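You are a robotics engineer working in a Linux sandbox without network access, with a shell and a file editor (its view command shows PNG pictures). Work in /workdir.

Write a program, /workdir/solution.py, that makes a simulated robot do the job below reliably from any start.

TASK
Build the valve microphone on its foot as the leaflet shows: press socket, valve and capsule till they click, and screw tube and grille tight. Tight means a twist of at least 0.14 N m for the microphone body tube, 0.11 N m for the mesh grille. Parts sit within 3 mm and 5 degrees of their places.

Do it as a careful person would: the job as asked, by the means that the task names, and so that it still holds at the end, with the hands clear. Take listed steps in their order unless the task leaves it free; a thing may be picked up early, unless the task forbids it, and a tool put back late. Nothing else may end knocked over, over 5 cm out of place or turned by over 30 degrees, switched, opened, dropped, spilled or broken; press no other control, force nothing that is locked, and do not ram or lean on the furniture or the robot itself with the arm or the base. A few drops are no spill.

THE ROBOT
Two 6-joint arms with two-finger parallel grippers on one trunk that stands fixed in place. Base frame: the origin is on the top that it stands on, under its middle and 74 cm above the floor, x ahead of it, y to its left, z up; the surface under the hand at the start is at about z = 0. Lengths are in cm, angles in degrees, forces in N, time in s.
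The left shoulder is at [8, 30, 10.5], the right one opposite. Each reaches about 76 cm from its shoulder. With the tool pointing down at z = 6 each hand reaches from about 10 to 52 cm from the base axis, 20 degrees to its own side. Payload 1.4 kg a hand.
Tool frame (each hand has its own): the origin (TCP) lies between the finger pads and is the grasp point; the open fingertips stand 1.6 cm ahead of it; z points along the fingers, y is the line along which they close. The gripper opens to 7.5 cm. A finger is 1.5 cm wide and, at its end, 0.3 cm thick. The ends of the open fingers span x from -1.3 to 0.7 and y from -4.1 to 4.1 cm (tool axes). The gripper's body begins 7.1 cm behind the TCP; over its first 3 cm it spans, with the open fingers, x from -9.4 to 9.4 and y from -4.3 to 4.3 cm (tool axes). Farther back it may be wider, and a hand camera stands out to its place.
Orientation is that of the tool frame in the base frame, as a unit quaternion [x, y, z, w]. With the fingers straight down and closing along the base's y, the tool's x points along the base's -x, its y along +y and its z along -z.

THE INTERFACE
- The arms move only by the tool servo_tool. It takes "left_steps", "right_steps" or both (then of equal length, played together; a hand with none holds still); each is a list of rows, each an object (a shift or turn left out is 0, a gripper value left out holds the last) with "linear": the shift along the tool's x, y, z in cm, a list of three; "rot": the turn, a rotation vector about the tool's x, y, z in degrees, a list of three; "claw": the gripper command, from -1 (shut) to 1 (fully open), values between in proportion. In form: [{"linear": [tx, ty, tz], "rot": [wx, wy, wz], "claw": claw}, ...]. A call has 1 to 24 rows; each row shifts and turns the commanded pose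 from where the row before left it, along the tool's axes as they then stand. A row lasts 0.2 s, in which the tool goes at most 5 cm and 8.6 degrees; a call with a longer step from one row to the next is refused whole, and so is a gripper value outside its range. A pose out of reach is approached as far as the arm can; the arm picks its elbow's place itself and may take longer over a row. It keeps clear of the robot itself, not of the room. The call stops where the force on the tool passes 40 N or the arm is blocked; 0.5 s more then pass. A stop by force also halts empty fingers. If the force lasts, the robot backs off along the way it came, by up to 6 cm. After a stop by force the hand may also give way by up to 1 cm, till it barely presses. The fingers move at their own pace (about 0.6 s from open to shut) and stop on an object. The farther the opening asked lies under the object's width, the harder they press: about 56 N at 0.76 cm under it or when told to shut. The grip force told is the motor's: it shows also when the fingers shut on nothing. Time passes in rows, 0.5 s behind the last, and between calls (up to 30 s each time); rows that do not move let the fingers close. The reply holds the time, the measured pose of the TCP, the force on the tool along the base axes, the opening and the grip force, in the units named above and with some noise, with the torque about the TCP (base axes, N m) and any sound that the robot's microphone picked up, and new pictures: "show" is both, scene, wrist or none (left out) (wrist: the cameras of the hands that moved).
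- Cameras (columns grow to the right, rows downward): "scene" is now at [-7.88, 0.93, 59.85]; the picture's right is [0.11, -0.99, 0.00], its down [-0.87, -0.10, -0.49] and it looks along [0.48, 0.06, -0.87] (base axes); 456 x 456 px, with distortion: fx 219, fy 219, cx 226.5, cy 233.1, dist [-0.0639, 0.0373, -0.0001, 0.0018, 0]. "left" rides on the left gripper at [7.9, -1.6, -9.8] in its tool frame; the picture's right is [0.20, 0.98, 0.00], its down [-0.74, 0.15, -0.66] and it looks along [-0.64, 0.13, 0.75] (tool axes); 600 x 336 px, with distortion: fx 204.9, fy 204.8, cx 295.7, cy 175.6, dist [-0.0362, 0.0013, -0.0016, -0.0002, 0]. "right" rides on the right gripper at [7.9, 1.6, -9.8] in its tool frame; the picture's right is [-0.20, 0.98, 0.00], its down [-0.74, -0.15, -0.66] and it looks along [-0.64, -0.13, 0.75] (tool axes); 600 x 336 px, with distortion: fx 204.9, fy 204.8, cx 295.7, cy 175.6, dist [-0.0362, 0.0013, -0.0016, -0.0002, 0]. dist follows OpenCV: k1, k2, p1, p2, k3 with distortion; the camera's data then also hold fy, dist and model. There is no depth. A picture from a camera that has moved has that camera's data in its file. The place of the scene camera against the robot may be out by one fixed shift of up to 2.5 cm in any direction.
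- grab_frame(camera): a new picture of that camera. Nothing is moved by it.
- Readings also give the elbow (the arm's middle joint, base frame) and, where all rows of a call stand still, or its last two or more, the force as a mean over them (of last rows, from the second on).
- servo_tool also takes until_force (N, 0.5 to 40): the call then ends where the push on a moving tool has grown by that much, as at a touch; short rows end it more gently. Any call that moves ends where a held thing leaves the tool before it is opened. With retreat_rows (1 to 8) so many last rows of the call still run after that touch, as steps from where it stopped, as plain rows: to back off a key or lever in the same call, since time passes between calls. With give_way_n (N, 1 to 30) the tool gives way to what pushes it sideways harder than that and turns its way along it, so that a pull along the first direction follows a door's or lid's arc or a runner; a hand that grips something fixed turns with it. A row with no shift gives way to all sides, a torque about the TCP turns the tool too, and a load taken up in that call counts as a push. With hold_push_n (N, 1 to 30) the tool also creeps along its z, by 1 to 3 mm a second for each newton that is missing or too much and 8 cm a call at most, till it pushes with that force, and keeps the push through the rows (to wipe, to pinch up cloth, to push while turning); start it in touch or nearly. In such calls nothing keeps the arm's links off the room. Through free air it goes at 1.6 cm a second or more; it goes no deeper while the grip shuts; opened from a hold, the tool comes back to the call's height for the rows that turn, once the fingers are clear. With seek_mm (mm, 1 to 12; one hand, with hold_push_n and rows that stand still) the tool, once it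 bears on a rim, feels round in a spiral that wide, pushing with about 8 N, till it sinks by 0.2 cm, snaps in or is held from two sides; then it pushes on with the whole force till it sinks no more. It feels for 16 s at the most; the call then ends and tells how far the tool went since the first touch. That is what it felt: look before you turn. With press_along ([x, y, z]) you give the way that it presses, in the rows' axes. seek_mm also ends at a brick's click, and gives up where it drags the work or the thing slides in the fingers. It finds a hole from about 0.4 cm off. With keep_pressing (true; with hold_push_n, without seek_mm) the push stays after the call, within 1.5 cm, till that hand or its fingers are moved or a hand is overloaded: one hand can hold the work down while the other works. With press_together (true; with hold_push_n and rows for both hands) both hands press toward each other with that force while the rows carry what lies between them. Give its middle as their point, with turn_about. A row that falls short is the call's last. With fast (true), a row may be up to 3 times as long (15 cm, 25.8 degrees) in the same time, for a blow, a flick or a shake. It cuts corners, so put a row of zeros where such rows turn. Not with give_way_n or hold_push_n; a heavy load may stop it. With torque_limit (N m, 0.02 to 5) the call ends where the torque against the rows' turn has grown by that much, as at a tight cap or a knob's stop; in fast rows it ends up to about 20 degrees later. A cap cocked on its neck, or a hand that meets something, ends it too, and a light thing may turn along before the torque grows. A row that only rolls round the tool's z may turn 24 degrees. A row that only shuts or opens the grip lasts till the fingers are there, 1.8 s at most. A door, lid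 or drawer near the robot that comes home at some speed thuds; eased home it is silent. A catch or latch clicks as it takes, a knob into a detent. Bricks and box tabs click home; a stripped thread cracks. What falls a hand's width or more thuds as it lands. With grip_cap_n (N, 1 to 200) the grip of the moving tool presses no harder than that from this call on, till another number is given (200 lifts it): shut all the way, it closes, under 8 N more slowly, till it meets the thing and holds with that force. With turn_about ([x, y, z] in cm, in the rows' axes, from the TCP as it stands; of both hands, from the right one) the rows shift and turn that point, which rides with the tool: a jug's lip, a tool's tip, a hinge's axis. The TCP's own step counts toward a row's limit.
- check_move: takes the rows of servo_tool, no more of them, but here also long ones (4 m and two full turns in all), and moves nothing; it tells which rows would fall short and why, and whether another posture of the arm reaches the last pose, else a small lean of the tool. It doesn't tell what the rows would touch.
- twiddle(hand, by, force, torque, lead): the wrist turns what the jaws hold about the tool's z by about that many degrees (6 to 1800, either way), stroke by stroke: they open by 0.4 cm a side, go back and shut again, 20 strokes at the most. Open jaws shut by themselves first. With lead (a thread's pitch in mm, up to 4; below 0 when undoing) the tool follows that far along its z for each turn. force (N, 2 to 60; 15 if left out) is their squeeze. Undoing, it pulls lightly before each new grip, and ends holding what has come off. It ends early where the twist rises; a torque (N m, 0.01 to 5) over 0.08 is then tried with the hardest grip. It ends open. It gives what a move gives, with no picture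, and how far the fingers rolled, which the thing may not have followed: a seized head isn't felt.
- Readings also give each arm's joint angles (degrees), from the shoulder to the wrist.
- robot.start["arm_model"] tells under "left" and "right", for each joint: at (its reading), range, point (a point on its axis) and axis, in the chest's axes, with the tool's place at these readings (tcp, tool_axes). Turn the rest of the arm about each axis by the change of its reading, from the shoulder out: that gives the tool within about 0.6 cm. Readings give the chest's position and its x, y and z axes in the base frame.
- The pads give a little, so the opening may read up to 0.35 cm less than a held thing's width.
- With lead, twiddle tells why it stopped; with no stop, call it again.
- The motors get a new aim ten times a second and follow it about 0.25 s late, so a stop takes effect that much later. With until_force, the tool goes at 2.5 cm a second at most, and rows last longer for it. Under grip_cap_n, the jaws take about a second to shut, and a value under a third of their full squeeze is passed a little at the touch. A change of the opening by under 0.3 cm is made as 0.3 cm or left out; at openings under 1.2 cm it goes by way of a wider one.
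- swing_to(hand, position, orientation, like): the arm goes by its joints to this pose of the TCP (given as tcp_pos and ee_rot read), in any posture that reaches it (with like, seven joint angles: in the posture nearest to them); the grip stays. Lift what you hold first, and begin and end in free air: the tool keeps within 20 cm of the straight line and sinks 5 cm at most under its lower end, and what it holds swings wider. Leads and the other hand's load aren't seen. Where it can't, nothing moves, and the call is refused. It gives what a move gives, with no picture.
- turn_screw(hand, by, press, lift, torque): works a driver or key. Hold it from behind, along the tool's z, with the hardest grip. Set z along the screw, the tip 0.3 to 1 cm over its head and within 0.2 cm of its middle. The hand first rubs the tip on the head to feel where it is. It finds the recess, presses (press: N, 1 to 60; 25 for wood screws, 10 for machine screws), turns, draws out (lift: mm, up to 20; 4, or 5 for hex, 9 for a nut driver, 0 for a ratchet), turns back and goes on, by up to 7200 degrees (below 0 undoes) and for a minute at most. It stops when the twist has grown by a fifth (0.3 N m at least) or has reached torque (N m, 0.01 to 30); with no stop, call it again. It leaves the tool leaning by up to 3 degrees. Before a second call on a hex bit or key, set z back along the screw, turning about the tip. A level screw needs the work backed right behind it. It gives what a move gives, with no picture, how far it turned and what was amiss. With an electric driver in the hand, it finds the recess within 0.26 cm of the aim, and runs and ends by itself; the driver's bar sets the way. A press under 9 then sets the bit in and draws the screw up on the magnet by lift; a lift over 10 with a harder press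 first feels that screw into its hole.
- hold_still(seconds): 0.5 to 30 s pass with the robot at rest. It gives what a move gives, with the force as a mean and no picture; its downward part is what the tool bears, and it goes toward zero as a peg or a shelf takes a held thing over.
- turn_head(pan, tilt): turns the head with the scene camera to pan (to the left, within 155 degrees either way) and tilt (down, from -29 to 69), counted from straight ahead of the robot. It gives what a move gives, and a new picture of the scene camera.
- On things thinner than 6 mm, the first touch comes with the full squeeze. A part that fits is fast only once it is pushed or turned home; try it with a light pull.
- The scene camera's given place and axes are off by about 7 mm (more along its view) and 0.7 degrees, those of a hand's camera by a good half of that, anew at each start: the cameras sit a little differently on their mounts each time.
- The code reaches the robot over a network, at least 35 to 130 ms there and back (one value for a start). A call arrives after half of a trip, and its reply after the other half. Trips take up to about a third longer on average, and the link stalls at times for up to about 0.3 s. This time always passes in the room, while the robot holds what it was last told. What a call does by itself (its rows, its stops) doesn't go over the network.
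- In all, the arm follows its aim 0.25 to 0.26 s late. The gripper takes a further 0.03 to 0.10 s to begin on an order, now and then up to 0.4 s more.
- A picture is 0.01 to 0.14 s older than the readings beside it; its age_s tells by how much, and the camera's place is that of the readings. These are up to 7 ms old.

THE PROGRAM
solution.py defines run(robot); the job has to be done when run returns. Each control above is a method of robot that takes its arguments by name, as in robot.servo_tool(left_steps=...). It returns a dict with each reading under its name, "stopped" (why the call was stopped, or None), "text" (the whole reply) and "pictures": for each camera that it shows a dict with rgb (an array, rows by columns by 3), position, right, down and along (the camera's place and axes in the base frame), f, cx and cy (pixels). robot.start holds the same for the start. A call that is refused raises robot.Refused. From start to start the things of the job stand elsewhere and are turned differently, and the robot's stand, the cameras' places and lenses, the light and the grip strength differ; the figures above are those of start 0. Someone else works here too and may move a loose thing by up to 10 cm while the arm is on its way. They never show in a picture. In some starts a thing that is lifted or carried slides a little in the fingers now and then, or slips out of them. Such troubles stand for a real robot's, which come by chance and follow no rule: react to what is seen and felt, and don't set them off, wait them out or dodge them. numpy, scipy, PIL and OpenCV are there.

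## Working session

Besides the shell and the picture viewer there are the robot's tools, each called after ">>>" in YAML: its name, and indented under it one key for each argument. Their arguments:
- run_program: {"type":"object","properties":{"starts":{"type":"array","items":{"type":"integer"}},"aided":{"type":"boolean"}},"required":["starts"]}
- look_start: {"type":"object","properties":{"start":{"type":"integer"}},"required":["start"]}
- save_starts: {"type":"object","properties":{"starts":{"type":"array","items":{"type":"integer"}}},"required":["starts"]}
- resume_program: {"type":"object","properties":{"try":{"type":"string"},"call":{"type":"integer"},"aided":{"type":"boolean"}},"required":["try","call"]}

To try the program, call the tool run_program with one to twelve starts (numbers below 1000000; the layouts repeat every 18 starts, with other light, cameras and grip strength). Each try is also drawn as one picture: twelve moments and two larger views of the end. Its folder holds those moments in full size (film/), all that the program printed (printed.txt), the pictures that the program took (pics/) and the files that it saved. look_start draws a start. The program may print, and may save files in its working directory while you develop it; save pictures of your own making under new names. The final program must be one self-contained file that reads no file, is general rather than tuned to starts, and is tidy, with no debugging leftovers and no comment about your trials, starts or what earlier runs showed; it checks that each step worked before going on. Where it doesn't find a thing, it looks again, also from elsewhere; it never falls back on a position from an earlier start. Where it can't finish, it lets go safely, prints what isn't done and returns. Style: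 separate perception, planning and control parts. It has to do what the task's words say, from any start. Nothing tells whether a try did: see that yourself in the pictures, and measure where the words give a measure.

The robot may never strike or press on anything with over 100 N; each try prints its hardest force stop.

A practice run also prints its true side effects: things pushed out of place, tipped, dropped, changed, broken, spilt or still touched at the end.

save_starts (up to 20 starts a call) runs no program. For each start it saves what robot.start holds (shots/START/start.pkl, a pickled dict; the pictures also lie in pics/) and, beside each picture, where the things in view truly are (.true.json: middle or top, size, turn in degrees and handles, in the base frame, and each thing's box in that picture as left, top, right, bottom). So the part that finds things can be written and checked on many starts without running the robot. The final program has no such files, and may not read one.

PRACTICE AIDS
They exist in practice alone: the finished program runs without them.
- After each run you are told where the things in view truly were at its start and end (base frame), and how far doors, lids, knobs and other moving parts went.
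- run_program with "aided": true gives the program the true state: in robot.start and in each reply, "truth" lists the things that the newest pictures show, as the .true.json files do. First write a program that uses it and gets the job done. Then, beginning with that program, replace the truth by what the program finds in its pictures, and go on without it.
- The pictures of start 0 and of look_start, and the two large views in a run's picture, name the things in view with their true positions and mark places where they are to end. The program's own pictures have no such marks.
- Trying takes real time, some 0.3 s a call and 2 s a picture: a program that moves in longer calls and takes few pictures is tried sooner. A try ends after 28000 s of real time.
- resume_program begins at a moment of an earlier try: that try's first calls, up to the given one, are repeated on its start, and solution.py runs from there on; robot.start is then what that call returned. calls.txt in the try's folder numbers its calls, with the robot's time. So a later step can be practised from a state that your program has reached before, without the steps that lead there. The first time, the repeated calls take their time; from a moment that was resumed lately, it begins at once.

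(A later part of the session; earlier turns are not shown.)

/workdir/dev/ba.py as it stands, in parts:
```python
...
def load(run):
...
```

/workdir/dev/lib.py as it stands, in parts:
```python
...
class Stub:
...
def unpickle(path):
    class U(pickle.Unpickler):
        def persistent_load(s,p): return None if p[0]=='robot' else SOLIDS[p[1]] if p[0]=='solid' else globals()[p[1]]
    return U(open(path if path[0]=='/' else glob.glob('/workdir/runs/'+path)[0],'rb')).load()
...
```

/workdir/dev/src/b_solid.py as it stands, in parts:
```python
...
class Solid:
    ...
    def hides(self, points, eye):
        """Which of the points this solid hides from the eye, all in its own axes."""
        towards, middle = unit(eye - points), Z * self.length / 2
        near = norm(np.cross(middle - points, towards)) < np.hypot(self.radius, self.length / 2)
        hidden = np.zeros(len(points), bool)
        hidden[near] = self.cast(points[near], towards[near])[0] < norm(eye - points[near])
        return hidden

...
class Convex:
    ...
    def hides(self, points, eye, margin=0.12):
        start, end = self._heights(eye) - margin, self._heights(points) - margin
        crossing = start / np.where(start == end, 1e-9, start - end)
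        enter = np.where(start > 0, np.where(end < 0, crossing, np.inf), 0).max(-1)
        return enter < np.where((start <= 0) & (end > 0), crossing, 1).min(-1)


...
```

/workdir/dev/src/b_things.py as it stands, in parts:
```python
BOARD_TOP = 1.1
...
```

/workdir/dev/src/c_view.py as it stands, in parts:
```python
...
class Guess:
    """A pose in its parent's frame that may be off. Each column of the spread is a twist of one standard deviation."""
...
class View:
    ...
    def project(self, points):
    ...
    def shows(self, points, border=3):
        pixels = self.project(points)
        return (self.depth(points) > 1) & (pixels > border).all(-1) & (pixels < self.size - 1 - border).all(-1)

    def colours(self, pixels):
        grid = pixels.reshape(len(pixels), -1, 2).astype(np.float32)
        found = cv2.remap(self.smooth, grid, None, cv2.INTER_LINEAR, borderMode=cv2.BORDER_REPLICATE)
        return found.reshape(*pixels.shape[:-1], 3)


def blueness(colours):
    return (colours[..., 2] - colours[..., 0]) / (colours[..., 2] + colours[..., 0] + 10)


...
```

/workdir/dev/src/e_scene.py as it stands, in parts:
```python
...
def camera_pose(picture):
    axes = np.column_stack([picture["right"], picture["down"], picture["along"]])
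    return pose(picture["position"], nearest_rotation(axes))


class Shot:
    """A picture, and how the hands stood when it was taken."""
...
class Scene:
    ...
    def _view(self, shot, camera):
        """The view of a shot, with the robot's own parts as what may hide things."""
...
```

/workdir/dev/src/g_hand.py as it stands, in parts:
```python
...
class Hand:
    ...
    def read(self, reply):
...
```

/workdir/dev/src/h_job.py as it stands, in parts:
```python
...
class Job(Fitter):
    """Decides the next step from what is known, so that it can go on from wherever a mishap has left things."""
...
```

```bash
cd /workdir/dev/src; cat h_job.py; cd ..; cat zdev.py x_full.py lib.py build.sh dm.py
```

```text
# ======================================================================================================
# Control: moving about and looking
# ======================================================================================================


class Mover:
    """Moves the hands through the scene, and keeps the scene up to date by looking."""

    def __init__(self, robot):
        self.body = Body(robot)
        self.hands = self.body.hands
        self.scene = Scene(self.hands)
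        self.rng = np.random.default_rng(0)

    def room(self, hand, **options):
        load = self.scene.load_of(hand)
        return Room(self.scene, hand, hand.width, load and load_points(load), **options)

    def over_foot(self, part):
        """Whether the part is in line with the foot, and no higher than where it arrives."""
        if not self.scene.foot.known:
            return False
        offset, height, tilt = self.scene.on_foot(part)
        return offset < 1.0 and tilt < 12 and height < max(part.fit.mouths) + ARRIVAL + 1

    def withdraw(self, hand, height=0):
        """Takes the hand, with what it holds, into free air."""
        load = self.scene.load_of(hand)
        if load and self.over_foot(load):
            self.hover(load, self.scene.foot.T, max(load.fit.mouths) + ARRIVAL, 0.5)
        hand.glide(hand.T @ self.room(hand).way_out(hand.posture, height), 0.5, tries=1)

    def go(self, hand, posture, high=False):
        """Takes a free way to the posture; if high, one that passes over the parts wherever they may be."""
        self.withdraw(hand, KIT_HEIGHT * high)
        way = self.room(hand, high=high).route(hand.posture, posture, self.rng)
        if way is None:
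            raise Trouble(f"the {hand.name} arm finds no free way")
        hand.travel(way)

    def park(self, hand):
        if np.abs(hand.posture - PARKED).max() > 3:
            self.go(hand, PARKED, high=True)

    def hover(self, part, place, height, tolerance):
        """Brings a held part in line with the place, so high above it."""
        hand = part.bearer
        hand.glide(aligned(hand.T, part.local, place[:3, 3] + Z * height, place[:3, 2]), tolerance)

    def check_hold(self, hand):
        load = self.scene.load_of(hand)
        if load and hand.width < load.fit.width - 0.9:
            load.lose()
            raise Trouble(f"the {load.name} has slipped out of the fingers")

    def look(self, hand, closely=None):
        """Looks with the hand's camera. A change that bears on what the hand is doing ends that step."""
        shot = self.body.shoot(hand.name)
        self.check_hold(hand)
        for part in self.scene.look(shot, closely):
            place = part.middle if part.known else part.last_seen
            if not part.held and (part in (closely, self.scene.foot) or norm(place - hand.T[:3, 3]) < 20):
                raise Trouble(f"the {part.name} is not where it was")

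    def view_spots(self, hands, spots, wanted):
        """Takes the picture that shows most of the wanted spots, and marks these as less wanted."""
        options = [(hand, *choose_viewpoint(self.scene, hand, spots, wanted, self.rng)) for hand in hands]
        hand, posture, shown = max(options, key=lambda option: option[2] @ wanted)
        if posture is None:
            raise Trouble("no hand can be brought to look")
        self.park(hand.other)
        self.go(hand, posture, high=True)
        wanted *= 1 - 0.8 * shown
        return self.body.shoot(hand.name)

    def survey(self):
        """Finds the board, learns the errors of the arms and cameras, and finds the parts."""
        scene = self.scene
        shots = [self.body.shoot(camera) for camera in ("scene", "left", "right")]
        if not scene.find_board(shots[0]):
            raise Trouble("the kit board is not to be seen")
        for hand in self.hands:
            hand.travel([hand.posture, RAISED])
        spots = apply(scene.board, [(x, y, 2.5) for x in range(-18, 13, 2) for y in range(-34, 35, 2)])
        wanted = np.ones(len(spots))
        shots += [self.view_spots([hand], spots, wanted) for hand in self.hands for _ in range(3)]
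        self.park(self.hands[-1])
        shots.append(self.body.shoot("scene"))
        scene.calibrate(shots)
        scene.seek([scene.canvas_of(shot) for shot in shots])

    def find(self, part):
        """Looks for a lost part from the head and from several places, first where it was last seen."""
        scene, canvases = self.scene, []
        spots = apply(scene.board, [(x, y, 2.5) for x in range(-28, 15, 2) for y in range(-50, 41, 2)])
        spots = spots[scene.on_table(spots)]
        wanted = np.exp(-0.5 * (norm((spots - part.last_seen)[:, :2]) / 7) ** 2) + 0.02
        free = [hand for hand in self.hands if not scene.load_of(hand)]
        for attempt in range(int(part is not scene.foot), 10):
            scene.look(self.view_spots(free, spots, wanted) if attempt % 4 else self.body.shoot("scene"))
            canvases.append(scene.canvas)
            scene.seek(canvases[-4:])
            if part.known:
                return
        part.given_up = True
        raise Trouble(f"the {part.name} cannot be found")


# ======================================================================================================
# Control: taking parts and putting them on
# ======================================================================================================

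GAP = 0.3
SOFT_SQUEEZE = 0.4
TURNING_GRIP = 20
LET_GO = np.array([0.1, 0.1, 0.2, 2, 2, 0])


class Fitter(Mover):
    """The steps of the work. Each one ends in Trouble if it does not work out."""

    def __init__(self, robot):
        super().__init__(robot)
        self.planner = Planner(self.scene, self.rng)

    def close_in(self, hold):
        """Brings the fingers to a hold, in stages, looking at the part anew at each."""
        if hold is None:
            raise Trouble("no hand can reach the part")
        hand, part = hold.hand, hold.part
        self.park(hand.other)
        self.withdraw(hand)
        hand.set_opening(hold.opening)
        out = self.room(hand).way_out(hold.posture)
        self.go(hand, hand.arm.inverse(hand.arm.forward(hold.posture) @ out, hold.posture)[0][0])
        self.look(hand, closely=part)
        for share in (1, 0.35, 0):
            tool = part.T @ inv(hold.grasp)
            target = nudged(tool, share * difference(tool @ out, tool))
            if self.room(hand, leave_out=[part]).clearance(hand.postures_for(target))[0] < -0.05:
                raise Trouble(f"there is no room to get at the {part.name}")
            hand.glide(target, 0.1 + 0.2 * share)
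            self.look(hand)
        hand.glide(part.T @ inv(hold.grasp), 0.15)

    def grip(self, hand, part, force):
        if force:
            hand.shut(force)
        else:
            hand.set_opening(part.fit.width - SOFT_SQUEEZE)
        if not -0.6 < hand.width - part.fit.width < 0.3:
            raise Trouble(f"the fingers have not closed on the {part.name} as they should")

    def take(self, hold):
        hand, part = hold.hand, hold.part
        self.close_in(hold)
        self.grip(hand, part, part.fit.grip)
        part.put(centred(part, inv(hand.T) @ part.T), hand, IN_HAND)
        hand.glide(shifted(hand.T, Z * LIFT), 0.5, tries=2)
        self.look(hand, closely=part)

    def carry(self, part, goal):
        hand = part.bearer
        score, posture = self.planner.arrival(part, hand, part.local, goal)
        if score == -np.inf:
            raise Trouble(f"the {part.name} cannot be put down as it is held")
        self.park(hand.other)
        self.go(hand, posture)

    def let_go(self, hand, part):
        hand.set_opening(opening_for(part, 1.3))
        self.withdraw(hand)
        self.look(hand)

    def lay_down(self, part, goal):
        hand = part.bearer
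        self.carry(part, goal)
        for height in (1.0, 0.0):
            self.look(hand)
            self.hover(part, goal, height, 0.12)
        part.put(goal, None, np.array([0.4, 0.4, 0.04, 0.4, 0.4, 5 * is_lying(goal)]))
        self.let_go(hand, part)

    def line_up(self, part, mouth, tolerance, offset):
        """Brings the held part just over a mouth, looking and correcting till it would pass in."""
        hand = part.bearer
        for attempt in range(7):
            self.look(hand)
            axis, point = shifted(self.scene.foot.T, offset), part.T[:3, 3]
            goal, tilt = axis[:3, 3] + Z * mouth, self.scene.on_foot(part).tilt
            miss, height = norm(hand.miss(point, goal)), point[2] - goal[2]
            if miss < tolerance * (1 + attempt / 4) and GAP / 3 < height < 2 * GAP and tilt < 1.5 + attempt / 3:
                return
            if not 0 < height < 3 * GAP or miss > 0.4 or tilt > 1.5:
                self.hover(part, axis, mouth + 1.3 * GAP, 0.15)
            hand.aim(part.local, goal, GAP, 0.7 * tolerance)
        raise Trouble(f"the {part.name} cannot be lined up")

    def bear_down(self, part, offset, depth, force):
        """Leads the held part so much lower along the foot's axis, leaning on it with the force. Tells how far it went."""
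        hand, before = part.bearer, self.scene.on_foot(part).height
        position = self.scene.foot.T[:3, 3] + offset + Z * (before - depth)
        hand.lean(aligned(hand.T, part.local, position, Z), -Z * force, part.T[:3, 3])
        self.check_hold(hand)
        return before - self.scene.on_foot(part).height

    def insert(self, part, offset):
        """Lowers the held part onto what is built and presses it if it is to click. Lets go only if it has gone in."""
        hand, fit, scene, clicks = part.bearer, part.fit, self.scene, self.body.clicks
        for mouth, tolerance in fit.mouths.items():
            if scene.on_foot(part).height > mouth - 0.5 or mouth == min(fit.mouths):
                self.line_up(part, mouth, tolerance, offset)
                hand.drop_by(part.T[:3, 3], scene.on_foot(part).height - mouth + GAP, free=False)
        while scene.on_foot(part).height > fit.rest + 0.05:
            if self.bear_down(part, offset, min(scene.on_foot(part).height - fit.rest, 0.5), 3) < 0.1:
                break
        for force in np.linspace(8, fit.press, 8) if fit.clicks else ():
            if self.body.clicks == clicks:
                self.bear_down(part, offset, 0, force)
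        hand.relax()
        self.look(hand)
        if scene.on_foot(part).height > (fit.rest + min(fit.mouths)) / 2 + 0.1:
            raise Trouble(f"the {part.name} has not gone in")
        part.put(part.T, None, LET_GO)
        if fit.clicks and self.body.clicks > clicks:
            scene.fix(part)
        self.let_go(hand, part)

    def press_home(self, part):
        """Presses a part that stands loose in its place with the fingertips."""
        hold, clicks = self.planner.push(part), self.body.clicks
        self.close_in(hold)
        hand, start = hold.hand, hold.hand.T
        tips = apply(hold.grasp, Z * (part.fit.crown[0] + 0.6))
        travel = 0.6 + self.scene.on_foot(part).height - part.fit.seat
        for force in np.r_[[3] * int(travel / 0.4 + 1), np.linspace(6, part.fit.press + 3, 8)]:
            depth = min(start[2, 3] - hand.T[2, 3] + 0.5, travel)
            hand.lean(shifted(start, -Z * depth), -Z * force, apply(hand.T, tips))
            if self.body.clicks > clicks:
                break
        hand.relax()
        hand.glide(start, 0.3, tries=2)
        part.put(shifted(part.T, -Z * (travel - 0.6) / 2), None, LET_GO)
        if part.fit.clicks and self.body.clicks > clicks:
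            self.scene.fix(part)
        self.withdraw(hand)
        self.look(hand, closely=part)

    def twist(self, hand, axis, turn, limit, free_torques):
        """Turns what the fingers hold about the upright axis, in steps, till the torque has grown by the limit."""
        start, done, extra = hand.T, 0, 0
        while done < turn and extra < limit:
            step = min(4 if extra > 0.08 else 8, turn - done)
            targets = [turned_about(start, axis, -Z * angle) for angle in done + step * np.array([0.5, 1])]
            hand.follow(hand.postures_for(targets), free=False)
            done, extra = done + step, hand.torque[2] - np.median(free_torques)
            if extra < 0.1 or len(free_torques) < 10:
                free_torques.append(hand.torque[2])
        hand.relax()
        return done, extra >= limit

    def screw(self, part):
        """Screws a part down stroke by stroke, till two strokes in a row find it tight at its seat."""
        hold, turn = self.planner.stroke(part)
        self.close_in(hold)
        hand, total, tight, free_torques = hold.hand, 0, 0, [0.1]
        while tight < 2:
            if total > 1900:
                raise Trouble(f"the {part.name} does not come tight")
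            self.grip(hand, part, TURNING_GRIP + max(total - 1200, 0) / 40)
            done, resisted = self.twist(hand, part.middle, turn, part.fit.twist + 0.12, free_torques)
            total, tight = total + done, (tight + 1) * resisted
            hand.set_opening(hold.opening)
            angles = np.linspace(0, done, int(done / 6) + 2)[1:]
            hand.follow(hand.postures_for([turned_about(hand.T, part.middle, Z * angle) for angle in angles]))
            part.put(part.T, None, LET_GO / 2)
            self.look(hand)
            hand.glide(part.T @ inv(hold.grasp), 0.1)
        if self.scene.on_foot(part).height > part.fit.seat + 0.25:
            raise Trouble(f"the {part.name} binds before it is home")


# ======================================================================================================
# The job
# ======================================================================================================

MOST_STEPS = 30


class Job(Fitter):
    """Decides the next step from what is known, so that it can go on from wherever a mishap has left things."""

    def build(self):
        self.survey()
        for name in FITS:
            self.put_on(self.scene.parts[name])

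    def put_on(self, part):
        self.insertions, self.pressed, self.planner.chance = 0, False, 0.0
        for _ in range(MOST_STEPS):
            try:
                self.advance(part)
            except Trouble as trouble:
                print(f"{part.name}: {trouble}")
                self.planner.chance += 0.02
                self.recover()
            if part.done:
                return
        raise Trouble(f"the {part.name} would not go on")

    def advance(self, part):
        scene, fit = self.scene, part.fit
        load = next((other for other in scene.parts.values() if other.held), None)
        lost = [other for other in scene.lost() if other in (part, scene.foot) or not (load or other.given_up)]
        if lost:
            return self.find(lost[0])
        if load is part and self.over_foot(part):
            offset = 0.1 * np.sqrt(max(self.insertions - 1, 0)) * heading(137.5 * self.insertions)
            self.insertions, self.pressed = self.insertions + 1, False
            return self.insert(part, offset)
        offset, height, tilt = scene.on_foot(part)
        if not load and offset < 0.4 and tilt < 6:
            if fit.twist and height < fit.rest + 0.2:
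                self.screw(part)
                return scene.fix(part)
            if not (fit.twist or fit.clicks) and height < fit.seat + 0.25:
                return scene.fix(part)
            if fit.press and height < min(fit.mouths) + 0.1 and not self.pressed:
                self.pressed = True
                return self.press_home(part)
        self.transfer(self.planner.stow(load, part) if load and load is not part else self.planner.fetch(part))

    def transfer(self, plan):
        if plan is None:
            raise Trouble("no hand can take it to its place")
        part = plan.hold.part
        if not part.held:
            self.take(plan.hold)
        if plan.goal is not None:
            self.lay_down(part, plan.goal)
        elif not self.over_foot(part):
            self.carry(part, None)

    def recover(self):
        """Takes the strain out of the arms and opens the fingers that hold nothing that they should."""
        for hand in self.hands:
            with contextlib.suppress(Trouble):
                self.check_hold(hand)
            if hand.squeeze > 4 and not self.scene.load_of(hand):
                with contextlib.suppress(Trouble):
                    hand.relax()
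                hand.set_opening(hand.width + 1.4)

    def finish(self):
        """Lays down whatever is still held and takes the hands clear."""
        for hand, _ in itertools.product(self.hands, range(3)):
            with contextlib.suppress(Trouble):
                self.recover()
                if self.scene.load_of(hand):
                    self.transfer(self.planner.stow(self.scene.load_of(hand)))
                self.park(hand)


def run(robot):
    job = Job(robot)
    try:
        job.build()
    except Trouble as trouble:
        left = ", ".join(name for name in FITS if not job.scene.parts[name].done)
        print(f"Stopped: {trouble}. Not done: {left}.")
    job.finish()
import pickle, time, traceback
class Logged:
    def __init__(s,robot): s.r=robot; s.start=robot.start; s.Refused=robot.Refused; s.log=[('start',{},robot.start)]
    def __getattr__(s,n):
        def f(**k):
            o=getattr(s.r,n)(**k); s.log.append((n,k,{a:b for a,b in o.items() if a!='pictures'})); return o
        return f
def run(robot):
    np.set_printoptions(precision=2,suppress=True,linewidth=200)
    r=Logged(robot)
    try: dev_main(r)
    except Exception as e:
        open('trace.txt','w').write(traceback.format_exc()); print('EXC',repr(e),[(f.name,f.lineno) for f in traceback.extract_tb(e.__traceback__)[-3:]])
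    finally: pickle.dump(r.log,open('log.pkl','wb'))
import io, json, os
class _P(pickle.Pickler):
    def persistent_id(s,o):
        if isinstance(o,Logged): return ('robot',)
        if isinstance(o,type) and globals().get(o.__name__) is o: return ('g',o.__name__)
        if isinstance(o,Solid):
            for k,v in SOLIDS.items():
                if v is o: return ('solid',k)
        if isinstance(o,Convex):
            for k,v in globals().items():
                if v is o: return ('g',k)
def checkpoint(r,tag,state):
    n=len(r.log)-1+getattr(r,'__dict__').get('base',0)
    c,state.scene.canvas=state.scene.canvas,None; _P(open(f'ck_{n}.pkl','wb')).dump(state); state.scene.canvas=c; open('ck.txt','a').write(f'{tag} {n}\n')
def restore(r,path):
    class U(pickle.Unpickler):
        def persistent_load(s,p): return r if p[0]=='robot' else SOLIDS[p[1]] if p[0]=='solid' else globals()[p[1]]
    r.base=int(path.split('ck_')[1][:-4]); return U(open(path,'rb')).load()
def extra_text(reply):
    return ' / '.join(l for l in reply['text'].split('\n') if not l.startswith(('left','right','time','chest','head')))
def draw(canvas,name,centre,r,index,n=400):
    view=canvas.view; items=[i for i,_ in canvas.layers.values()]; u=view.project(centre); rr=r*view.focal[0]/max(view.depth(centre),3); k=n/2/rr; M=np.array([[k,0,n/2-k*u[0]],[0,k,n/2-k*u[1]]])
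    im=cv2.warpAffine((255*(view.rgb[...,::-1]/255.)**.75).astype(np.uint8),M,(n,n),flags=cv2.INTER_CUBIC)
    for it in items:
        s=search_edges(view,it,view.blockers+items,1)
        if s:
            for w in s.pixels@M[:,:2].T+M[:,2]:
                if w.min()>=0 and w.max()<n-1: im[int(round(w[1])),int(round(w[0]))]=(0,255,0)
    im=im[::-1,::-1].copy() if view.size[0]==600 else im
    cv2.putText(im,name,(2,12),0,.45,(0,255,255),1); os.makedirs('d',exist_ok=True); cv2.imwrite(f'd/{index:03d}.jpg',im)
TRUE_NAMES={'microphone foot':'foot','output transformer':'transformer','valve socket':'socket','glass valve':'valve','microphone body tube':'tube','microphone capsule':'capsule','mesh grille':'grille','foam pop shield':'foam'}
def true_board(truth):
    b=[t for t in truth if 'board' in t['name']][0]
    return pose(np.array(b['centre'])*[1,1,0],rot([0,0,b['yaw']+90]))
RESUME=None
class DJob(Job):
    """logs every step with the truth beside the estimate"""
    tb=None; pics=0
    def say(s,*a):
        open('steps.txt','a').write('%4d %6.1f '%(len(s.body.robot.log)-1+s.body.robot.__dict__.get('base',0),s.body.reply['time'])+' '.join(str(x) for x in a)+'\n')
    def true(s,name):
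        for l in s.body.robot.log[::-1]:
            for t in l[2].get('truth',[]):
                if TRUE_NAMES.get(t['name'])==name: return t
    def err(s,p):
        t=s.true(p.name)
        if s.tb is None:
            b=[t for l in s.body.robot.log for t in l[2].get('truth',[]) if 'board' in t['name']]
            if b: s.tb=true_board(b)
        if t is None or not p.known: return ''
        return 'err %s tilt %.0f/%s'%(p.middle-apply(s.scene.board@inv(s.tb),t['centre']),angle_between(p.T[:3,2],Z),t['tilt'])
    def advance(s,p):
        checkpoint(s.body.robot,p.name,s); t=time.process_time()
        try: Job.advance(s,p)
        except Trouble as e: s.say('TROUBLE',p.name,e); raise
def _wrap(name,after=None):
    f=getattr(Job,name)
    def g(s,*a,**k):
        t=time.process_time(); p=next((x if isinstance(x,Part) else x.part for x in a if isinstance(x,(Part,Hold))),None); h=next((x for x in a if isinstance(x,Hold)),None)
        s.say('>',name,p.name if p else '',*([h.hand.name,'score %.1f'%h.score,'pitch %.0f'%np.degrees(np.arctan2(-h.grasp[0,2],-h.grasp[2,2])),'open',h.opening] if h and name=='close_in' else []))
        o=f(s,*a,**k); s.say('<',name,o if o is not None else '',*([s.err(p),'on foot',np.array(s.scene.on_foot(p)) if s.scene.foot.known and p.known else ''] if p else []),'cpu %.0f'%(time.process_time()-t)); return o
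    setattr(DJob,name,g)
for n in 'survey find close_in take carry lay_down line_up insert let_go press_home screw'.split(): _wrap(n)
def _bear(s,p,off,d,F):
    o=Job.bear_down(s,p,off,d,F); s.say('  bear %.2f %.0fN'%(d,F),np.array(s.scene.on_foot(p)),extra_text(s.body.reply)); return o
DJob.bear_down=_bear
def _twist(s,h,*a):
    n=len(s.body.robot.log); o=Job.twist(s,h,*a); s.say('  twist',o,' '.join('%.0f'%(100*l[2][h.name+'_torque'][2]) for l in s.body.robot.log[n:]),'w',h.width); return o
DJob.twist=_twist
_slook,_scheck,_judge=Scene.look,Scene._check,Search.judge
NOTE=[]
def _j(s,local,doubt,edges):
    f=_judge(s,local,doubt,edges)
    if doubt is None: NOTE.append('%s%s %.2f/%.2f'%(s.part.name[:3],'*' if s.part.held else '',f.colour,f.edges) if f.share>=.3 else '')
    return f
Search.judge=_j
def _look(sc,shot,closely=None):
    NOTE.clear(); t=time.process_time(); was={p:p.middle for p in sc.parts.values() if p.known}; j=JOB[0]
    record(j,shot,closely); ch=_slook(sc,shot,closely); p=next((p for p in sc.parts.values() if p.held),None) or closely or next((sc.parts[n] for n in FITS if not sc.parts[n].done),sc.foot)
    j.say('  look',j.pics,shot.hand.name[0] if shot.hand else 's','|'.join(n for n in NOTE if n).replace('0.','.'),p.name[:3],j.err(p),'%.0fs'%(time.process_time()-t),*['CHANGED %s %s %s'%(c.name,c.middle-was[c] if c.known else 'lost',j.err(c)) for c in ch])
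    c=ch[0] if ch else p; draw(sc.canvas,'%d %s'%(j.pics,c.name),was[c] if c in was and not c.known else c.middle if c.known else sc.board[:3,3],max(5,c.solid.length*.8),j.pics); j.pics+=1
    return ch
Scene.look=_look
JOB=[None]
def record(j,shot,closely):
    os.makedirs('rec',exist_ok=True); c,j.scene.canvas,r=j.scene.canvas,None,j.body.reply; j.body.reply={k:v for k,v in r.items() if k!='pictures'}
    s=copy.copy(shot); s.picture=dict(shot.picture,rgb=cv2.imencode('.png',shot.picture['rgb'])[1])
    _P(open(f'rec/{j.pics:03d}.pkl','wb')).dump((j,s,closely,{n:j.true(n) for n in SOLIDS})); j.scene.canvas,j.body.reply=c,r
def dev_main(r):
    if RESUME: j=restore(r,RESUME); j.body.reply=r.start
    else: j=DJob(r)
    JOB[0]=j
    try:
        if not RESUME: j.survey(); j.say(*['\n      %s %s'%(p.name,j.err(p) if p.known else 'LOST') for p in j.scene.parts.values()])
        for name in FITS:
            if not j.scene.parts[name].done: j.put_on(j.scene.parts[name])
    except Trouble as e: print('STOPPED',e)
    j.finish(); print('done',[n for n in FITS if j.scene.parts[n].done][-1:],'calls',len(r.log),'time',j.body.reply['time'],'cpu %.0f'%time.process_time())
import pickle,glob,sys,json,time,os
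D='/workdir/dev/src/'
for f in sorted(glob.glob(D+'*.py')):
    if os.path.basename(f)<os.environ.get('UPTO','z'): exec(compile(open(f).read(),f,'exec'))
np.set_printoptions(precision=2,suppress=True,linewidth=200)
def grid(ims,cols):
    H=max(i.shape[0] for i in ims);W=max(i.shape[1] for i in ims); M=np.zeros(((len(ims)+cols-1)//cols*H,cols*W,3),np.uint8)
    for k,i in enumerate(ims): M[k//cols*H:k//cols*H+i.shape[0],k%cols*W:k%cols*W+i.shape[1]]=i
    return M
def crop(v,c,r,pts=(),n=300,label='',gamma=.75):
    u=v.project(np.array(c,float)); r=r*v.focal[0]/max(v.depth(np.array(c,float)),3); k=n/2/r; M=np.array([[k,0,n/2-k*u[0]],[0,k,n/2-k*u[1]]])
    im=cv2.warpAffine((255*(v.rgb[...,::-1]/255.)**gamma).astype(np.uint8),M,(n,n),flags=cv2.INTER_CUBIC)
    for P,col in zip(pts,[(0,255,0),(0,0,255),(255,255,0),(255,0,255)]*5):
        for w in v.project(P)@M[:,:2].T+M[:,2]:
            if np.abs(w).max()<1e4: cv2.circle(im,(int(round(w[0])),int(round(w[1]))),1,col,-1)
    im=im[::-1,::-1].copy() if v.size[0]==600 else im
    cv2.putText(im,label,(2,12),0,.42,(0,255,255),1); return im
def cam_pose(p): return pose(p['position'],nearest_rotation(np.column_stack([p['right'],p['down'],p['along']])))
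def read_pose(o,h): return pose(o[h+'_tcp_pos'],Rotation.from_quat(o[h+'_ee_rot']).as_matrix())
NAMES={'microphone foot':'foot','output transformer':'transformer','valve socket':'socket','glass valve':'valve','microphone body tube':'tube','microphone capsule':'capsule','mesh grille':'grille','foam pop shield':'foam'}
exec(open('/workdir/dev/seed.py').read())
class Stub:
    Refused=Exception
    def __init__(s,start): s.start=start
def load_survey(d):
    log=pickle.load(open(d+'/log.pkl','rb')); j=Job(Stub(log[0][2])); H={h.name:h for h in j.hands}; shots=[]
    for n,p,st in pickle.load(open(d+'/shots.pkl','rb')):
        s=Shot(n,p,j.hands); s.stances={H[k]:v for k,v in st.items()}; shots.append(s)
    j.scene.find_board([s for s in shots if s.hand is None][0]); j.scene.calibrate(shots)
    return j,shots,log
def cached(): return {int(os.path.basename(f)[:-4]):pickle.load(open(f,'rb')) for f in sorted(glob.glob('/workdir/dev/cache/*.pkl'))}
class DJob(Job): pass
def unpickle(path):
    class U(pickle.Unpickler):
        def persistent_load(s,p): return None if p[0]=='robot' else SOLIDS[p[1]] if p[0]=='solid' else globals()[p[1]]
    return U(open(path if path[0]=='/' else glob.glob('/workdir/runs/'+path)[0],'rb')).load()
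def rec(run,k):
    j,s,c,t=unpickle(f'{run}/rec/{k:03d}.pkl'); s.picture['rgb']=cv2.imdecode(s.picture['rgb'],1); return j,s,c,t
#!/bin/bash
# build.sh [extra dev files]
cd /workdir; python - "$@" <<'P'
import sys,glob
parts=[open(f).read().strip('\n') for f in sorted(glob.glob('dev/src/*.py'))+sys.argv[1:]]
open('solution.py','w').write('\n\n\n'.join(parts)+'\n'); compile(open('solution.py').read(),'s','exec')
P
import sys,glob,cv2,numpy as np
d=glob.glob('/workdir/runs/'+sys.argv[1])[0]; n=int(sys.argv[3]) if len(sys.argv)>3 else 300; cols=1200//n
ims=[cv2.resize(cv2.imread(f'{d}/d/{k:03d}.jpg'),(n,n),interpolation=cv2.INTER_AREA) for k in eval(sys.argv[2])]
M=np.zeros(((len(ims)+cols-1)//cols*n,min(cols,len(ims))*n,3),np.uint8)
for k,i in enumerate(ims): M[k//cols*n:k//cols*n+n,k%cols*n:k%cols*n+n]=i
cv2.imwrite('/tmp/a.png',M)
```

```bash
cd /workdir/runs; cat 026_start15/steps.txt | head -60; ls 026_start15; cat 026_start15/printed.txt | sort | uniq -c | sort -rn | head
```

```text
   0    0.0 > survey 
  25   66.4 < survey  cpu 30
  25   66.4 
      foot err [ -0.8  -39.32  -0.1 ] tilt 0/0 
      transformer LOST 
      socket err [ -0.9  -39.23   0.04] tilt 0/0 
      valve LOST 
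      tube LOST 
      capsule LOST 
      grille LOST 
      foam LOST
  25   66.4 > find tube
  28  101.7   look 0 l soc .98/.63 tra  0s
  31  113.5   look 1 l foo .96/.55|soc .96/.65|cap .88/.22 tra  0s
  35  130.0   look 2 l foo .77/.60|soc .99/.69|cap .89/.22 tra err [-21.82   6.19  -0.21] tilt 90/0 0s
  36  133.6   look 3 s foo .68/.54 tra err [-21.82   6.19  -0.21] tilt 90/0 0s
  40  149.4   look 4 l foo .79/.59|gri .98/.39|soc .95/.66|cap .79/.18 tra err [-21.82   6.19  -0.21] tilt 90/0 1s CHANGED capsule [-6.29  0.7  -0.5 ] err [15.06  6.2   0.51] tilt 180/90
  42  159.1   look 5 l soc 1.00/.66|cap .55/.14 tra err [-21.82   6.19  -0.21] tilt 90/0 1s
  46  178.6   look 6 l gri .97/.31|cap .63/.15 tra err [-21.67   6.41  -0.23] tilt 90/0 1s
  47  182.6   look 7 s foo .69/.55 tra err [-21.67   6.41  -0.23] tilt 90/0 0s
  52  204.3   look 8 r foo .73/.56 tra err [-21.67   6.41  -0.23] tilt 90/0 0s
  52  204.3 TROUBLE transformer the tube cannot be found
  52  204.3 > find foam
  57  223.5   look 9 l cap .70/.12 tra err [-21.67   6.41  -0.23] tilt 90/0 1s CHANGED capsule lost 
  59  232.7   look 10 l gri 1.00/.17|soc .90/.60 tra err [-21.51   6.37  -0.27] tilt 90/0 1s CHANGED grille [10.86  0.78  0.04] err [10.86 52.1  -0.03] tilt 0/0
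  63  250.4   look 11 l  tra err [-21.51   6.37  -0.27] tilt 90/0 0s
  64  255.1   look 12 s foo .71/.55 tra err [-21.51   6.37  -0.27] tilt 90/0 0s
  66  266.4   look 13 l foo .87/.61|gri -.01/.30|soc .98/.59 tra err [-21.42   6.32  -0.19] tilt 91/0 1s CHANGED grille [-11.66   0.95  -0.02] err [-0.8  53.04 -0.06] tilt 90/0
  68  276.8   look 14 l  tra err [-21.42   6.32  -0.19] tilt 91/0 0s
  70  285.6   look 15 l gri .99/.28|tra .44/.33 tra err [-21.52   6.54  -0.26] tilt 91/0 0s
  71  290.8   look 16 s foo .68/.55 tra err [-21.52   6.54  -0.26] tilt 91/0 0s
  75  310.4   look 17 r foo .83/.53|soc .96/.60 tra err [-21.52   6.54  -0.26] tilt 91/0 0s
  75  310.4 TROUBLE transformer the foam cannot be found
  75  310.4 > find capsule
  80  332.2   look 18 l soc 1.00/.62 tra err [-21.52   6.54  -0.26] tilt 91/0 0s
  80  332.2 < find  err [20.39  5.7   1.02] tilt 90/90 on foot [33.34  1.39 90.32] cpu 3
  80  332.2 TROUBLE transformer no hand can take it to its place
  80  332.2 TROUBLE transformer no hand can take it to its place
  80  332.2 TROUBLE transformer no hand can take it to its place
  80  332.2 TROUBLE transformer no hand can take it to its place
  80  332.2 TROUBLE transformer no hand can take it to its place
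  80  332.2 TROUBLE transformer no hand can take it to its place
  80  332.2 TROUBLE transformer no hand can take it to its place
  80  332.2 TROUBLE transformer no hand can take it to its place
  80  332.2 TROUBLE transformer no hand can take it to its place
  80  332.2 TROUBLE transformer no hand can take it to its place
  80  332.2 TROUBLE transformer no hand can take it to its place
  80  332.2 TROUBLE transformer no hand can take it to its place
  80  332.2 TROUBLE transformer no hand can take it to its place
  80  332.2 TROUBLE transformer no hand can take it to its place
  80  332.2 TROUBLE transformer no hand can take it to its place
  80  332.2 TROUBLE transformer no hand can take it to its place
  80  332.2 TROUBLE transformer no hand can take it to its place
  80  332.2 TROUBLE transformer no hand can take it to its place
  80  332.2 TROUBLE transformer no hand can take it to its place
  80  332.2 TROUBLE transformer no hand can take it to its place
  80  332.2 TROUBLE transformer no hand can take it to its place
  80  332.2 TROUBLE transformer no hand can take it to its place
  80  332.2 TROUBLE transformer no hand can take it to its place
  80  332.2 TROUBLE transformer no hand can take it to its place
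calls.txt
ck.txt
ck_25.pkl
ck_52.pkl
ck_75.pkl
ck_80.pkl
d
film
film.png
log.pkl
pics
printed.txt
rec
solution.py
steps.txt
     27 transformer: no hand can take it to its place
      1 transformer: the tube cannot be found
      1 transformer: the foam cannot be found
      1 done [] calls 83 time 370.1 cpu 171
      1 STOPPED the transformer would not go on
```

```bash
cd /workdir/runs; grep -n -v "bear\|twist" 026_start8/steps.txt | sed -n 1,400p | cut -c1-190 | awk '/valve/{f=1} f' | sed -n 6,12p >/dev/null; grep -n "valve" 026_start8/steps.txt | head -30 | cut -c1-200
```

```text
7:      valve err [-0.02 -0.07 -0.05] tilt 89/90 
58:  81  168.8 > take valve
59:  81  168.8 > close_in valve left score -2.0 pitch -96 open 4.949999999999999
67:  99  199.8 > lay_down valve
68:  99  199.8 > carry valve
72: 106  210.4 > let_go valve
76: 109  214.3 > take valve
77: 109  214.3 > close_in valve left score -0.9 pitch 56 open 4.05
83: 122  240.3   look 30 l foo .91/.51|val* .79/.37 val err [ 0.04 -0.15 -0.85] tilt 95/90 1s CHANGED valve [-0.05 -0.08 -0.8 ] err [ 0.04 -0.15 -0.85] tilt 95/90
85: 122  240.3 > carry valve
86: 122  240.3 TROUBLE valve the valve cannot be put down as it is held
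87: 122  240.3 > lay_down valve
88: 122  240.3 > carry valve
92: 135  267.8 > let_go valve
96: 138  271.7 > take valve
97: 138  271.7 > close_in valve left score -0.8 pitch 64 open 4.05
105: 152  298.8 > carry valve
107: 154  307.1 > insert valve
108: 154  307.1 > line_up valve
121: 173  331.9 > let_go valve
125: 176  336.3 > press_home valve
126: 176  336.3 > close_in valve left score -0.7 pitch 8 open 0.9
132: 203  376.2   look 47 l foo .91/.50|tub .91/.61|gri .69/.53|cap .44/.55|val -.82/.08 val  1s CHANGED valve lost 
133: 203  376.2 TROUBLE valve the valve is not where it was
134: 203  376.2 > find valve
137: 205  384.3 TROUBLE valve no hand can take it to its place
138: 205  384.3 TROUBLE valve no hand can take it to its place
139: 205  384.3 TROUBLE valve no hand can take it to its place
140: 205  384.3 TROUBLE valve no hand can take it to its place
141: 205  384.3 TROUBLE valve no hand can take it to its place
```

```bash
cd /workdir/dev; export OMP_NUM_THREADS=1; cat > /tmp/q.py <<'E'
exec(open('/workdir/dev/lib.py').read())
j=unpickle('026_start15/ck_25.pkl'); print(j.scene.board, j.scene.origin, j.scene.head_error)
log=pickle.load(open('/workdir/runs/026_start15/log.pkl','rb'))
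for t in log[0][2]['truth']: print(t['name'],t.get('centre'),t.get('yaw'),t.get('tilt'),t.get('size'))
for h in j.hands: print(h.arm.errors)
for p in j.scene.parts.values(): print(p.name,p.middle if p.known else None)
E
python /tmp/q.py; ls ../runs/026_start15/pics | head -30; sed -n 58,140p ../runs/026_start8/steps.txt | cut -c1-200
```

```text
[[ 1.    0.02  0.   32.55]
 [-0.02  1.    0.   53.9 ]
 [ 0.    0.    1.    0.  ]
 [ 0.    0.    0.    1.  ]] [0.91 1.   0.  ] [ 0.   -0.   -0.76  0.3  -0.16 -0.  ]
microphone foot [28.6, 13.3, 3.2] 149.0 0 [11.6, 11.6, 4.1]
output transformer [41.1, 27.9, 2.5] 45.0 0 [2.6, 2.6, 2.8]
foam pop shield [20.0, -8.4, 3.9] -23.0 0 [5.8, 5.8, 5.5]
valve socket [25.9, 29.1, 2.0] -63.0 0 [3.5, 3.5, 1.8]
glass valve [40.8, 14.0, 2.2] 119.0 90 [2.1, 2.1, 5.2]
microphone body tube [38.4, -0.4, 3.5] 99.0 90 [4.7, 4.7, 10.3]
microphone capsule [15.6, 1.2, 1.7] 86.0 90 [3.3, 3.3, 2.2]
mesh grille [24.7, -17.7, 3.5] 73.0 0 [4.7, 4.7, 4.7]
microphone leaflet [54.7, 22.9, 13.3] -91.0 0 [42.0, 19.3, 26.5]
microphone kit board [30.8, 12.9, 0.8] -90.0 0 [66.0, 25.0, 1.6]
yellow kids t-shirt [31.2, 57.7, 2.7] None None None
stickers stock case [73.5, -15.0, 4.0] 0.0 0 [12.0, 30.0, 8.0]
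[ 0.2   0.06 -0.03 -0.19 -0.71 -2.35  0.    0.   -0.   -0.    0.   -0.    1.19  1.66  0.11  0.02 -0.2  -1.05  0.01  0.03  0.01 -0.04 -0.05  0.01]
[-0.07  0.09  0.03  4.53 -0.31 -1.27 -0.    0.   -0.   -0.    0.   -0.    2.45  1.15 -0.36 -0.18  0.24 -0.25  0.02  0.08  0.    0.01  0.09 -0.06]
foot [29.56 15.02  3.1 ]
transformer None
socket [27.13 30.98  2.04]
valve None
tube None
capsule None
grille None
foam None
000_left.json
000_left.png
000_right.json
000_right.png
000_scene.json
000_scene.png
001_scene.json
001_scene.png
002_left.json
002_left.png
003_right.json
003_right.png
010_left.json
010_left.png
014_left.json
014_left.png
016_left.json
016_left.png
022_right.json
022_right.png
025_right.json
025_right.png
029_right.json
029_right.png
033_scene.json
033_scene.png
037_left.json
037_left.png
041_left.json
041_left.png
  81  168.8 > take valve
  81  168.8 > close_in valve left score -2.0 pitch -96 open 4.949999999999999
  85  182.4   look 18 l foo .92/.48|tub .82/.59|val .94/.38 val err [-0.11 -0.11 -0.11] tilt 91/90 0s
  86  183.7   look 19 l foo .92/.51|tub .86/.60|val .94/.36 val err [-0.11 -0.1  -0.12] tilt 91/90 0s
  90  188.4   look 20 l foo .98/.48|val .95/.37 val err [-0.15 -0.11 -0.09] tilt 92/90 0s
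  92  190.8   look 21 l foo .99/.44|val .93/.36 val err [-0.13 -0.08 -0.05] tilt 93/90 0s
  96  195.0 < close_in  err [-0.13 -0.08 -0.05] tilt 93/90 on foot [ 8.26  1.04 92.56] cpu 2
  99  199.8   look 22 l foo .91/.46|val* .94/.36 val err [-0.11 -0.1  -0.12] tilt 92/90 0s
  99  199.8 < take  err [-0.11 -0.1  -0.12] tilt 92/90 on foot [ 8.75  3.15 92.17] cpu 2
  99  199.8 > lay_down valve
  99  199.8 > carry valve
 101  204.8 < carry  err [ 0.05 -0.09 -0.14] tilt 90/88 on foot [13.27  3.54 90.31] cpu 0
 102  205.6   look 23 l foo .86/.49|val* .81/.38 val err [ 0.08 -0.08 -0.08] tilt 90/88 0s
 105  209.0   look 24 l foo .92/.48|val* .80/.33 val err [ 0.1  -0.14 -0.11] tilt 90/88 0s
 106  210.4 > let_go valve
 109  214.3   look 25 l foo .90/.52|foa 1.00/.71|val .82/.34 val err [ 0.03 -0.07 -0.01] tilt 90/90 0s
 109  214.3 < let_go  err [ 0.03 -0.07 -0.01] tilt 90/90 on foot [13.31  0.93 90.13] cpu 0
 109  214.3 < lay_down  err [ 0.03 -0.07 -0.01] tilt 90/90 on foot [13.31  0.93 90.13] cpu 1
 109  214.3 > take valve
 109  214.3 > close_in valve left score -0.9 pitch 56 open 4.05
 114  229.2   look 26 l foo .90/.52|val .85/.32 val err [ 0.07 -0.08 -0.03] tilt 90/90 0s
 115  230.5   look 27 l foo .90/.52|val .86/.30 val err [ 0.07 -0.09 -0.03] tilt 90/90 0s
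 117  233.1   look 28 l foo .95/.49|val .81/.31 val err [ 0.06 -0.08 -0.04] tilt 90/90 0s
 119  235.4   look 29 l foo .94/.47|val .75/.35 val err [ 0.08 -0.06 -0.04] tilt 90/90 0s
 119  235.4 < close_in  err [ 0.08 -0.06 -0.04] tilt 90/90 on foot [13.27  0.91 90.24] cpu 1
 122  240.3   look 30 l foo .91/.51|val* .79/.37 val err [ 0.04 -0.15 -0.85] tilt 95/90 1s CHANGED valve [-0.05 -0.08 -0.8 ] err [ 0.04 -0.15 -0.85] tilt 95/90
 122  240.3 < take  err [ 0.04 -0.15 -0.85] tilt 95/90 on foot [17.22  2.9  94.48] cpu 2
 122  240.3 > carry valve
 122  240.3 TROUBLE valve the valve cannot be put down as it is held
 122  240.3 > lay_down valve
 122  240.3 > carry valve
 127  259.5 < carry  err [ 0.09  0.33 -0.71] tilt 90/94 on foot [15.06  3.54 90.1 ] cpu 0
 128  260.2   look 31 l val* .82/.37 val err [ 0.13  0.27 -0.65] tilt 90/94 0s
 133  265.4   look 32 l val* .86/.42 val err [ 0.07  0.23 -0.68] tilt 90/94 0s
 135  267.8 > let_go valve
 138  271.7   look 33 l val .80/.31 val err [ 0.02  0.18 -0.1 ] tilt 90/90 0s
 138  271.7 < let_go  err [ 0.02  0.18 -0.1 ] tilt 90/90 on foot [15.15  0.95 90.11] cpu 0
 138  271.7 < lay_down  err [ 0.02  0.18 -0.1 ] tilt 90/90 on foot [15.15  0.95 90.11] cpu 1
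 138  271.7 > take valve
 138  271.7 > close_in valve left score -0.8 pitch 64 open 4.05
 143  286.8   look 34 l val .83/.23 val err [ 0.12 -0.06 -0.1 ] tilt 90/90 1s
 145  289.1   look 35 l val .89/.28 val err [ 0.11 -0.04 -0.1 ] tilt 90/90 0s
 147  291.7   look 36 l val .86/.27 val err [ 0.1  -0.07 -0.1 ] tilt 90/90 0s
 149  293.9   look 37 l val .86/.28 val err [ 0.15 -0.07 -0.11] tilt 90/90 0s
 149  293.9 < close_in  err [ 0.15 -0.07 -0.11] tilt 90/90 on foot [14.97  0.94 90.08] cpu 2
 152  298.8   look 38 l foo .98/.51|val* .88/.32 val err [ 0.09 -0.03  0.1 ] tilt 85/90 0s
 152  298.8 < take  err [ 0.09 -0.03  0.1 ] tilt 85/90 on foot [14.99  3.45 84.91] cpu 2
 152  298.8 > carry valve
 154  307.1 < carry  err [-0.02 -0.19 -0.01] tilt 1/175 on foot [0.21 8.64 0.69] cpu 0
 154  307.1 > insert valve
 154  307.1 > line_up valve
 155  307.9   look 39 l val* .13/.36 val err [-0.11 -0.03 -0.08] tilt 0/175 0s
 162  316.0   look 40 l foo .75/.51|val* .13/.44 val err [-0.15 -0.11 -0.04] tilt 1/175 0s
 162  316.0 < line_up  err [-0.15 -0.11 -0.04] tilt 1/175 on foot [0.05 7.5  1.06] cpu 1
 164  319.0   bear 0.00 8N [0.07 6.43 0.64] 
 165  320.4   bear 0.00 11N [0.09 6.35 0.54] 
 166  321.5   bear 0.00 14N [0.1  6.27 0.7 ] 
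 167  322.9   bear 0.00 17N [0.14 6.09 0.87] 
 168  324.3   bear 0.00 19N [0.32 5.74 1.46] 
 169  325.6   bear 0.00 22N [0.31 5.65 1.28] 
 170  326.8   bear 0.00 25N [0.29 5.6  1.36] 
 171  328.1   bear 0.00 28N [0.31 5.54 1.45] 
 173  331.9   look 41 l foo .78/.44|val* .22/.46 val err [-0.15 -0.11 -0.06] tilt 1/175 0s
 173  331.9 > let_go valve
 176  336.3   look 42 l foo .90/.47|val .84/.40 val err [-0.07 -0.03 -0.02] tilt 1/171 0s
 176  336.3 < let_go  err [-0.07 -0.03 -0.02] tilt 1/171 on foot [0.17 6.61 1.52] cpu 0
 176  336.3 < insert  err [-0.07 -0.03 -0.02] tilt 1/171 on foot [0.17 6.61 1.52] cpu 1
 176  336.3 > press_home valve
 176  336.3 > close_in valve left score -0.7 pitch 8 open 0.9
 181  347.3   look 43 l foo .97/.51|tub .91/.60|gri .69/.53|cap .49/.55|val .57/.27 val err [-0.    0.06  0.23] tilt 6/171 1s
 183  350.4   look 44 l foo .95/.48|tub .92/.61|gri .67/.51|cap .35/.56|val .71/.42 val err [0.04 0.04 0.16] tilt 7/171 0s
 185  352.8   look 45 l foo .95/.52|tub .90/.60|gri .75/.50|cap .41/.55|val .65/.43 val err [0.04 0.04 0.16] tilt 7/171 0s
 188  356.1   look 46 l foo .95/.51|tub .91/.61|gri .71/.55|cap .39/.54|val .56/.43 val err [0.03 0.04 0.18] tilt 7/171 0s
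 188  356.1 < close_in  err [0.03 0.04 0.18] tilt 7/171 on foot [0.12 6.81 6.74] cpu 2
 203  376.2   look 47 l foo .91/.50|tub .91/.61|gri .69/.53|cap .44/.55|val -.82/.08 val  1s CHANGED valve lost 
 203  376.2 TROUBLE valve the valve is not where it was
 203  376.2 > find valve
 205  384.3   look 48 l foo .97/.43|foa 1.00/.77 val  0s
 205  384.3 < find  err [ 0.3   0.15 -0.12] tilt 91/89 on foot [18.95  0.95 90.64] cpu 2
 205  384.3 TROUBLE valve no hand can take it to its place
 205  384.3 TROUBLE valve no hand can take it to its place
 205  384.3 TROUBLE valve no hand can take it to its place
 205  384.3 TROUBLE valve no hand can take it to its place
```

View /workdir/runs/026_start15/film.png

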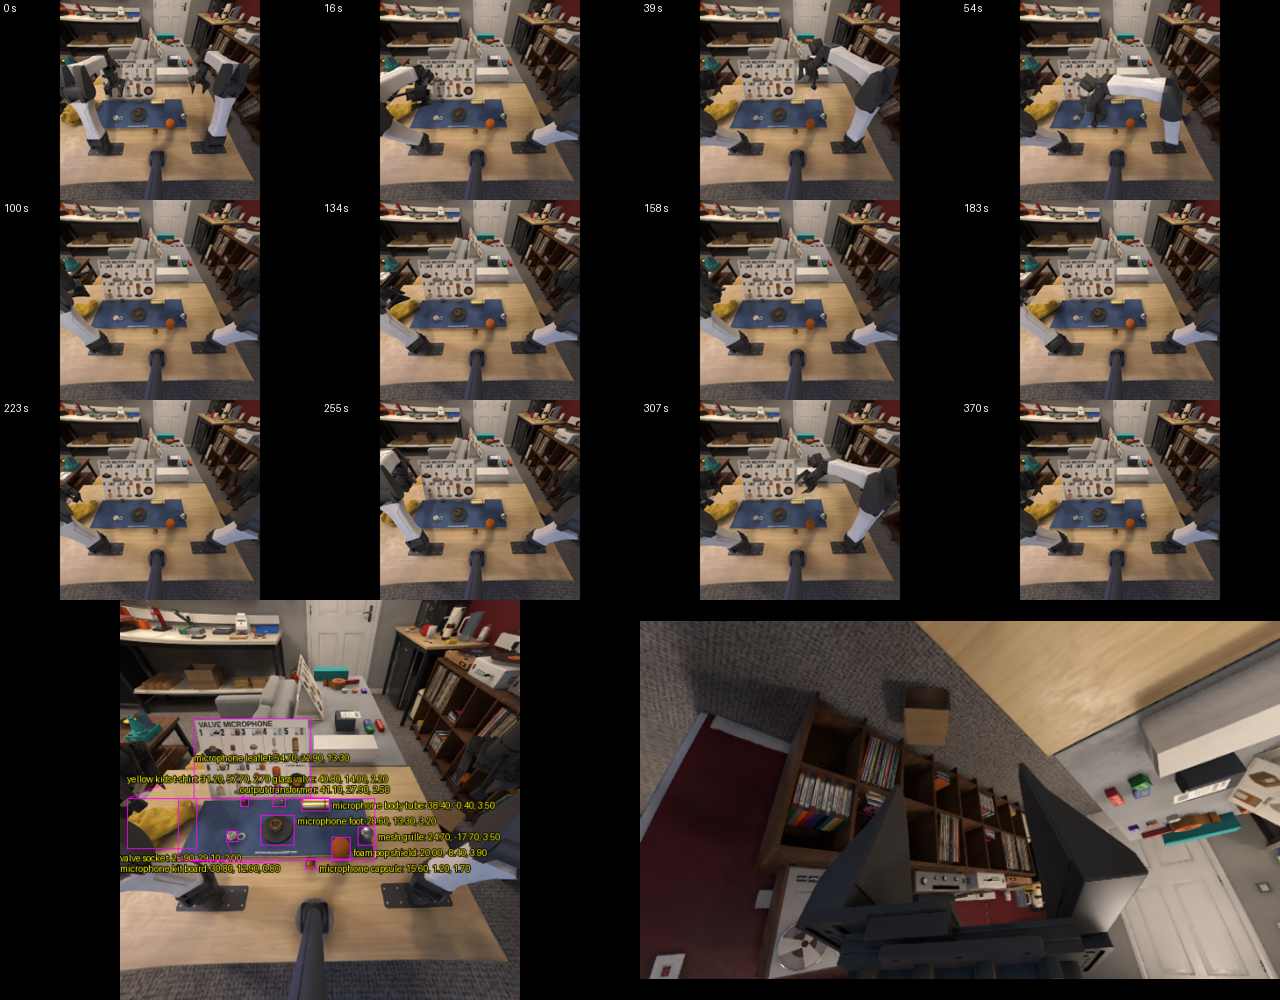

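```bash
cd /workdir/dev; export OMP_NUM_THREADS=1; ls ../shots | tr '\n' ' '; cat > /tmp/q.py <<'E'
exec(open('/workdir/dev/lib.py').read())
log=pickle.load(open('/workdir/runs/026_start15/log.pkl','rb'))
j=Job(Stub(log[0][2])); shot=Shot('scene',log[0][2]['pictures']['scene'],j.hands)
camera = Guess(camera_pose(shot.picture), np.diag([0.05, 0.05, 1.6, 0.7, 0.7, 0.05]))
view = j.scene._view(shot, camera)
xs, ys = np.arange(0, 60, 0.5), np.arange(-55, 65, 0.5)
ground = np.stack([*np.meshgrid(xs, ys, indexing="ij"), np.full((len(xs), len(ys)), BOARD_TOP)], -1)
c=view.colours(view.project(ground)); hue = blueness(c)
hidden = np.any([thing.hides(ground.reshape(-1, 3), view.eye) for thing in view.blockers], axis=0)
votes = np.tanh(10 * (hue - 0.04)) * (view.shows(ground) & ~hidden.reshape(hue.shape))
print(c[60,110:140:5],hue[60,110:140:5],c[20,110])
im=np.vstack([c[::-1,::-1,::-1],np.repeat((votes[::-1,::-1,None]+1)*127,3,2)]).astype(np.uint8)
cv2.imwrite('/tmp/a.png',cv2.resize(im,None,fx=3,fy=3))
E
python /tmp/q.py
```

```text
0 1 10 11 12 13 14 15 16 17 2 3 4 5 6 7 8 9 [[61.65 58.99 70.63]
 [70.8  67.   78.96]
 [69.78 68.82 83.61]
 [66.31 62.57 73.92]
 [61.12 46.65 41.  ]
 [55.88 42.52 36.39]] [ 0.06  0.05  0.08  0.05 -0.18 -0.19] [166.76 114.23  75.02]
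```

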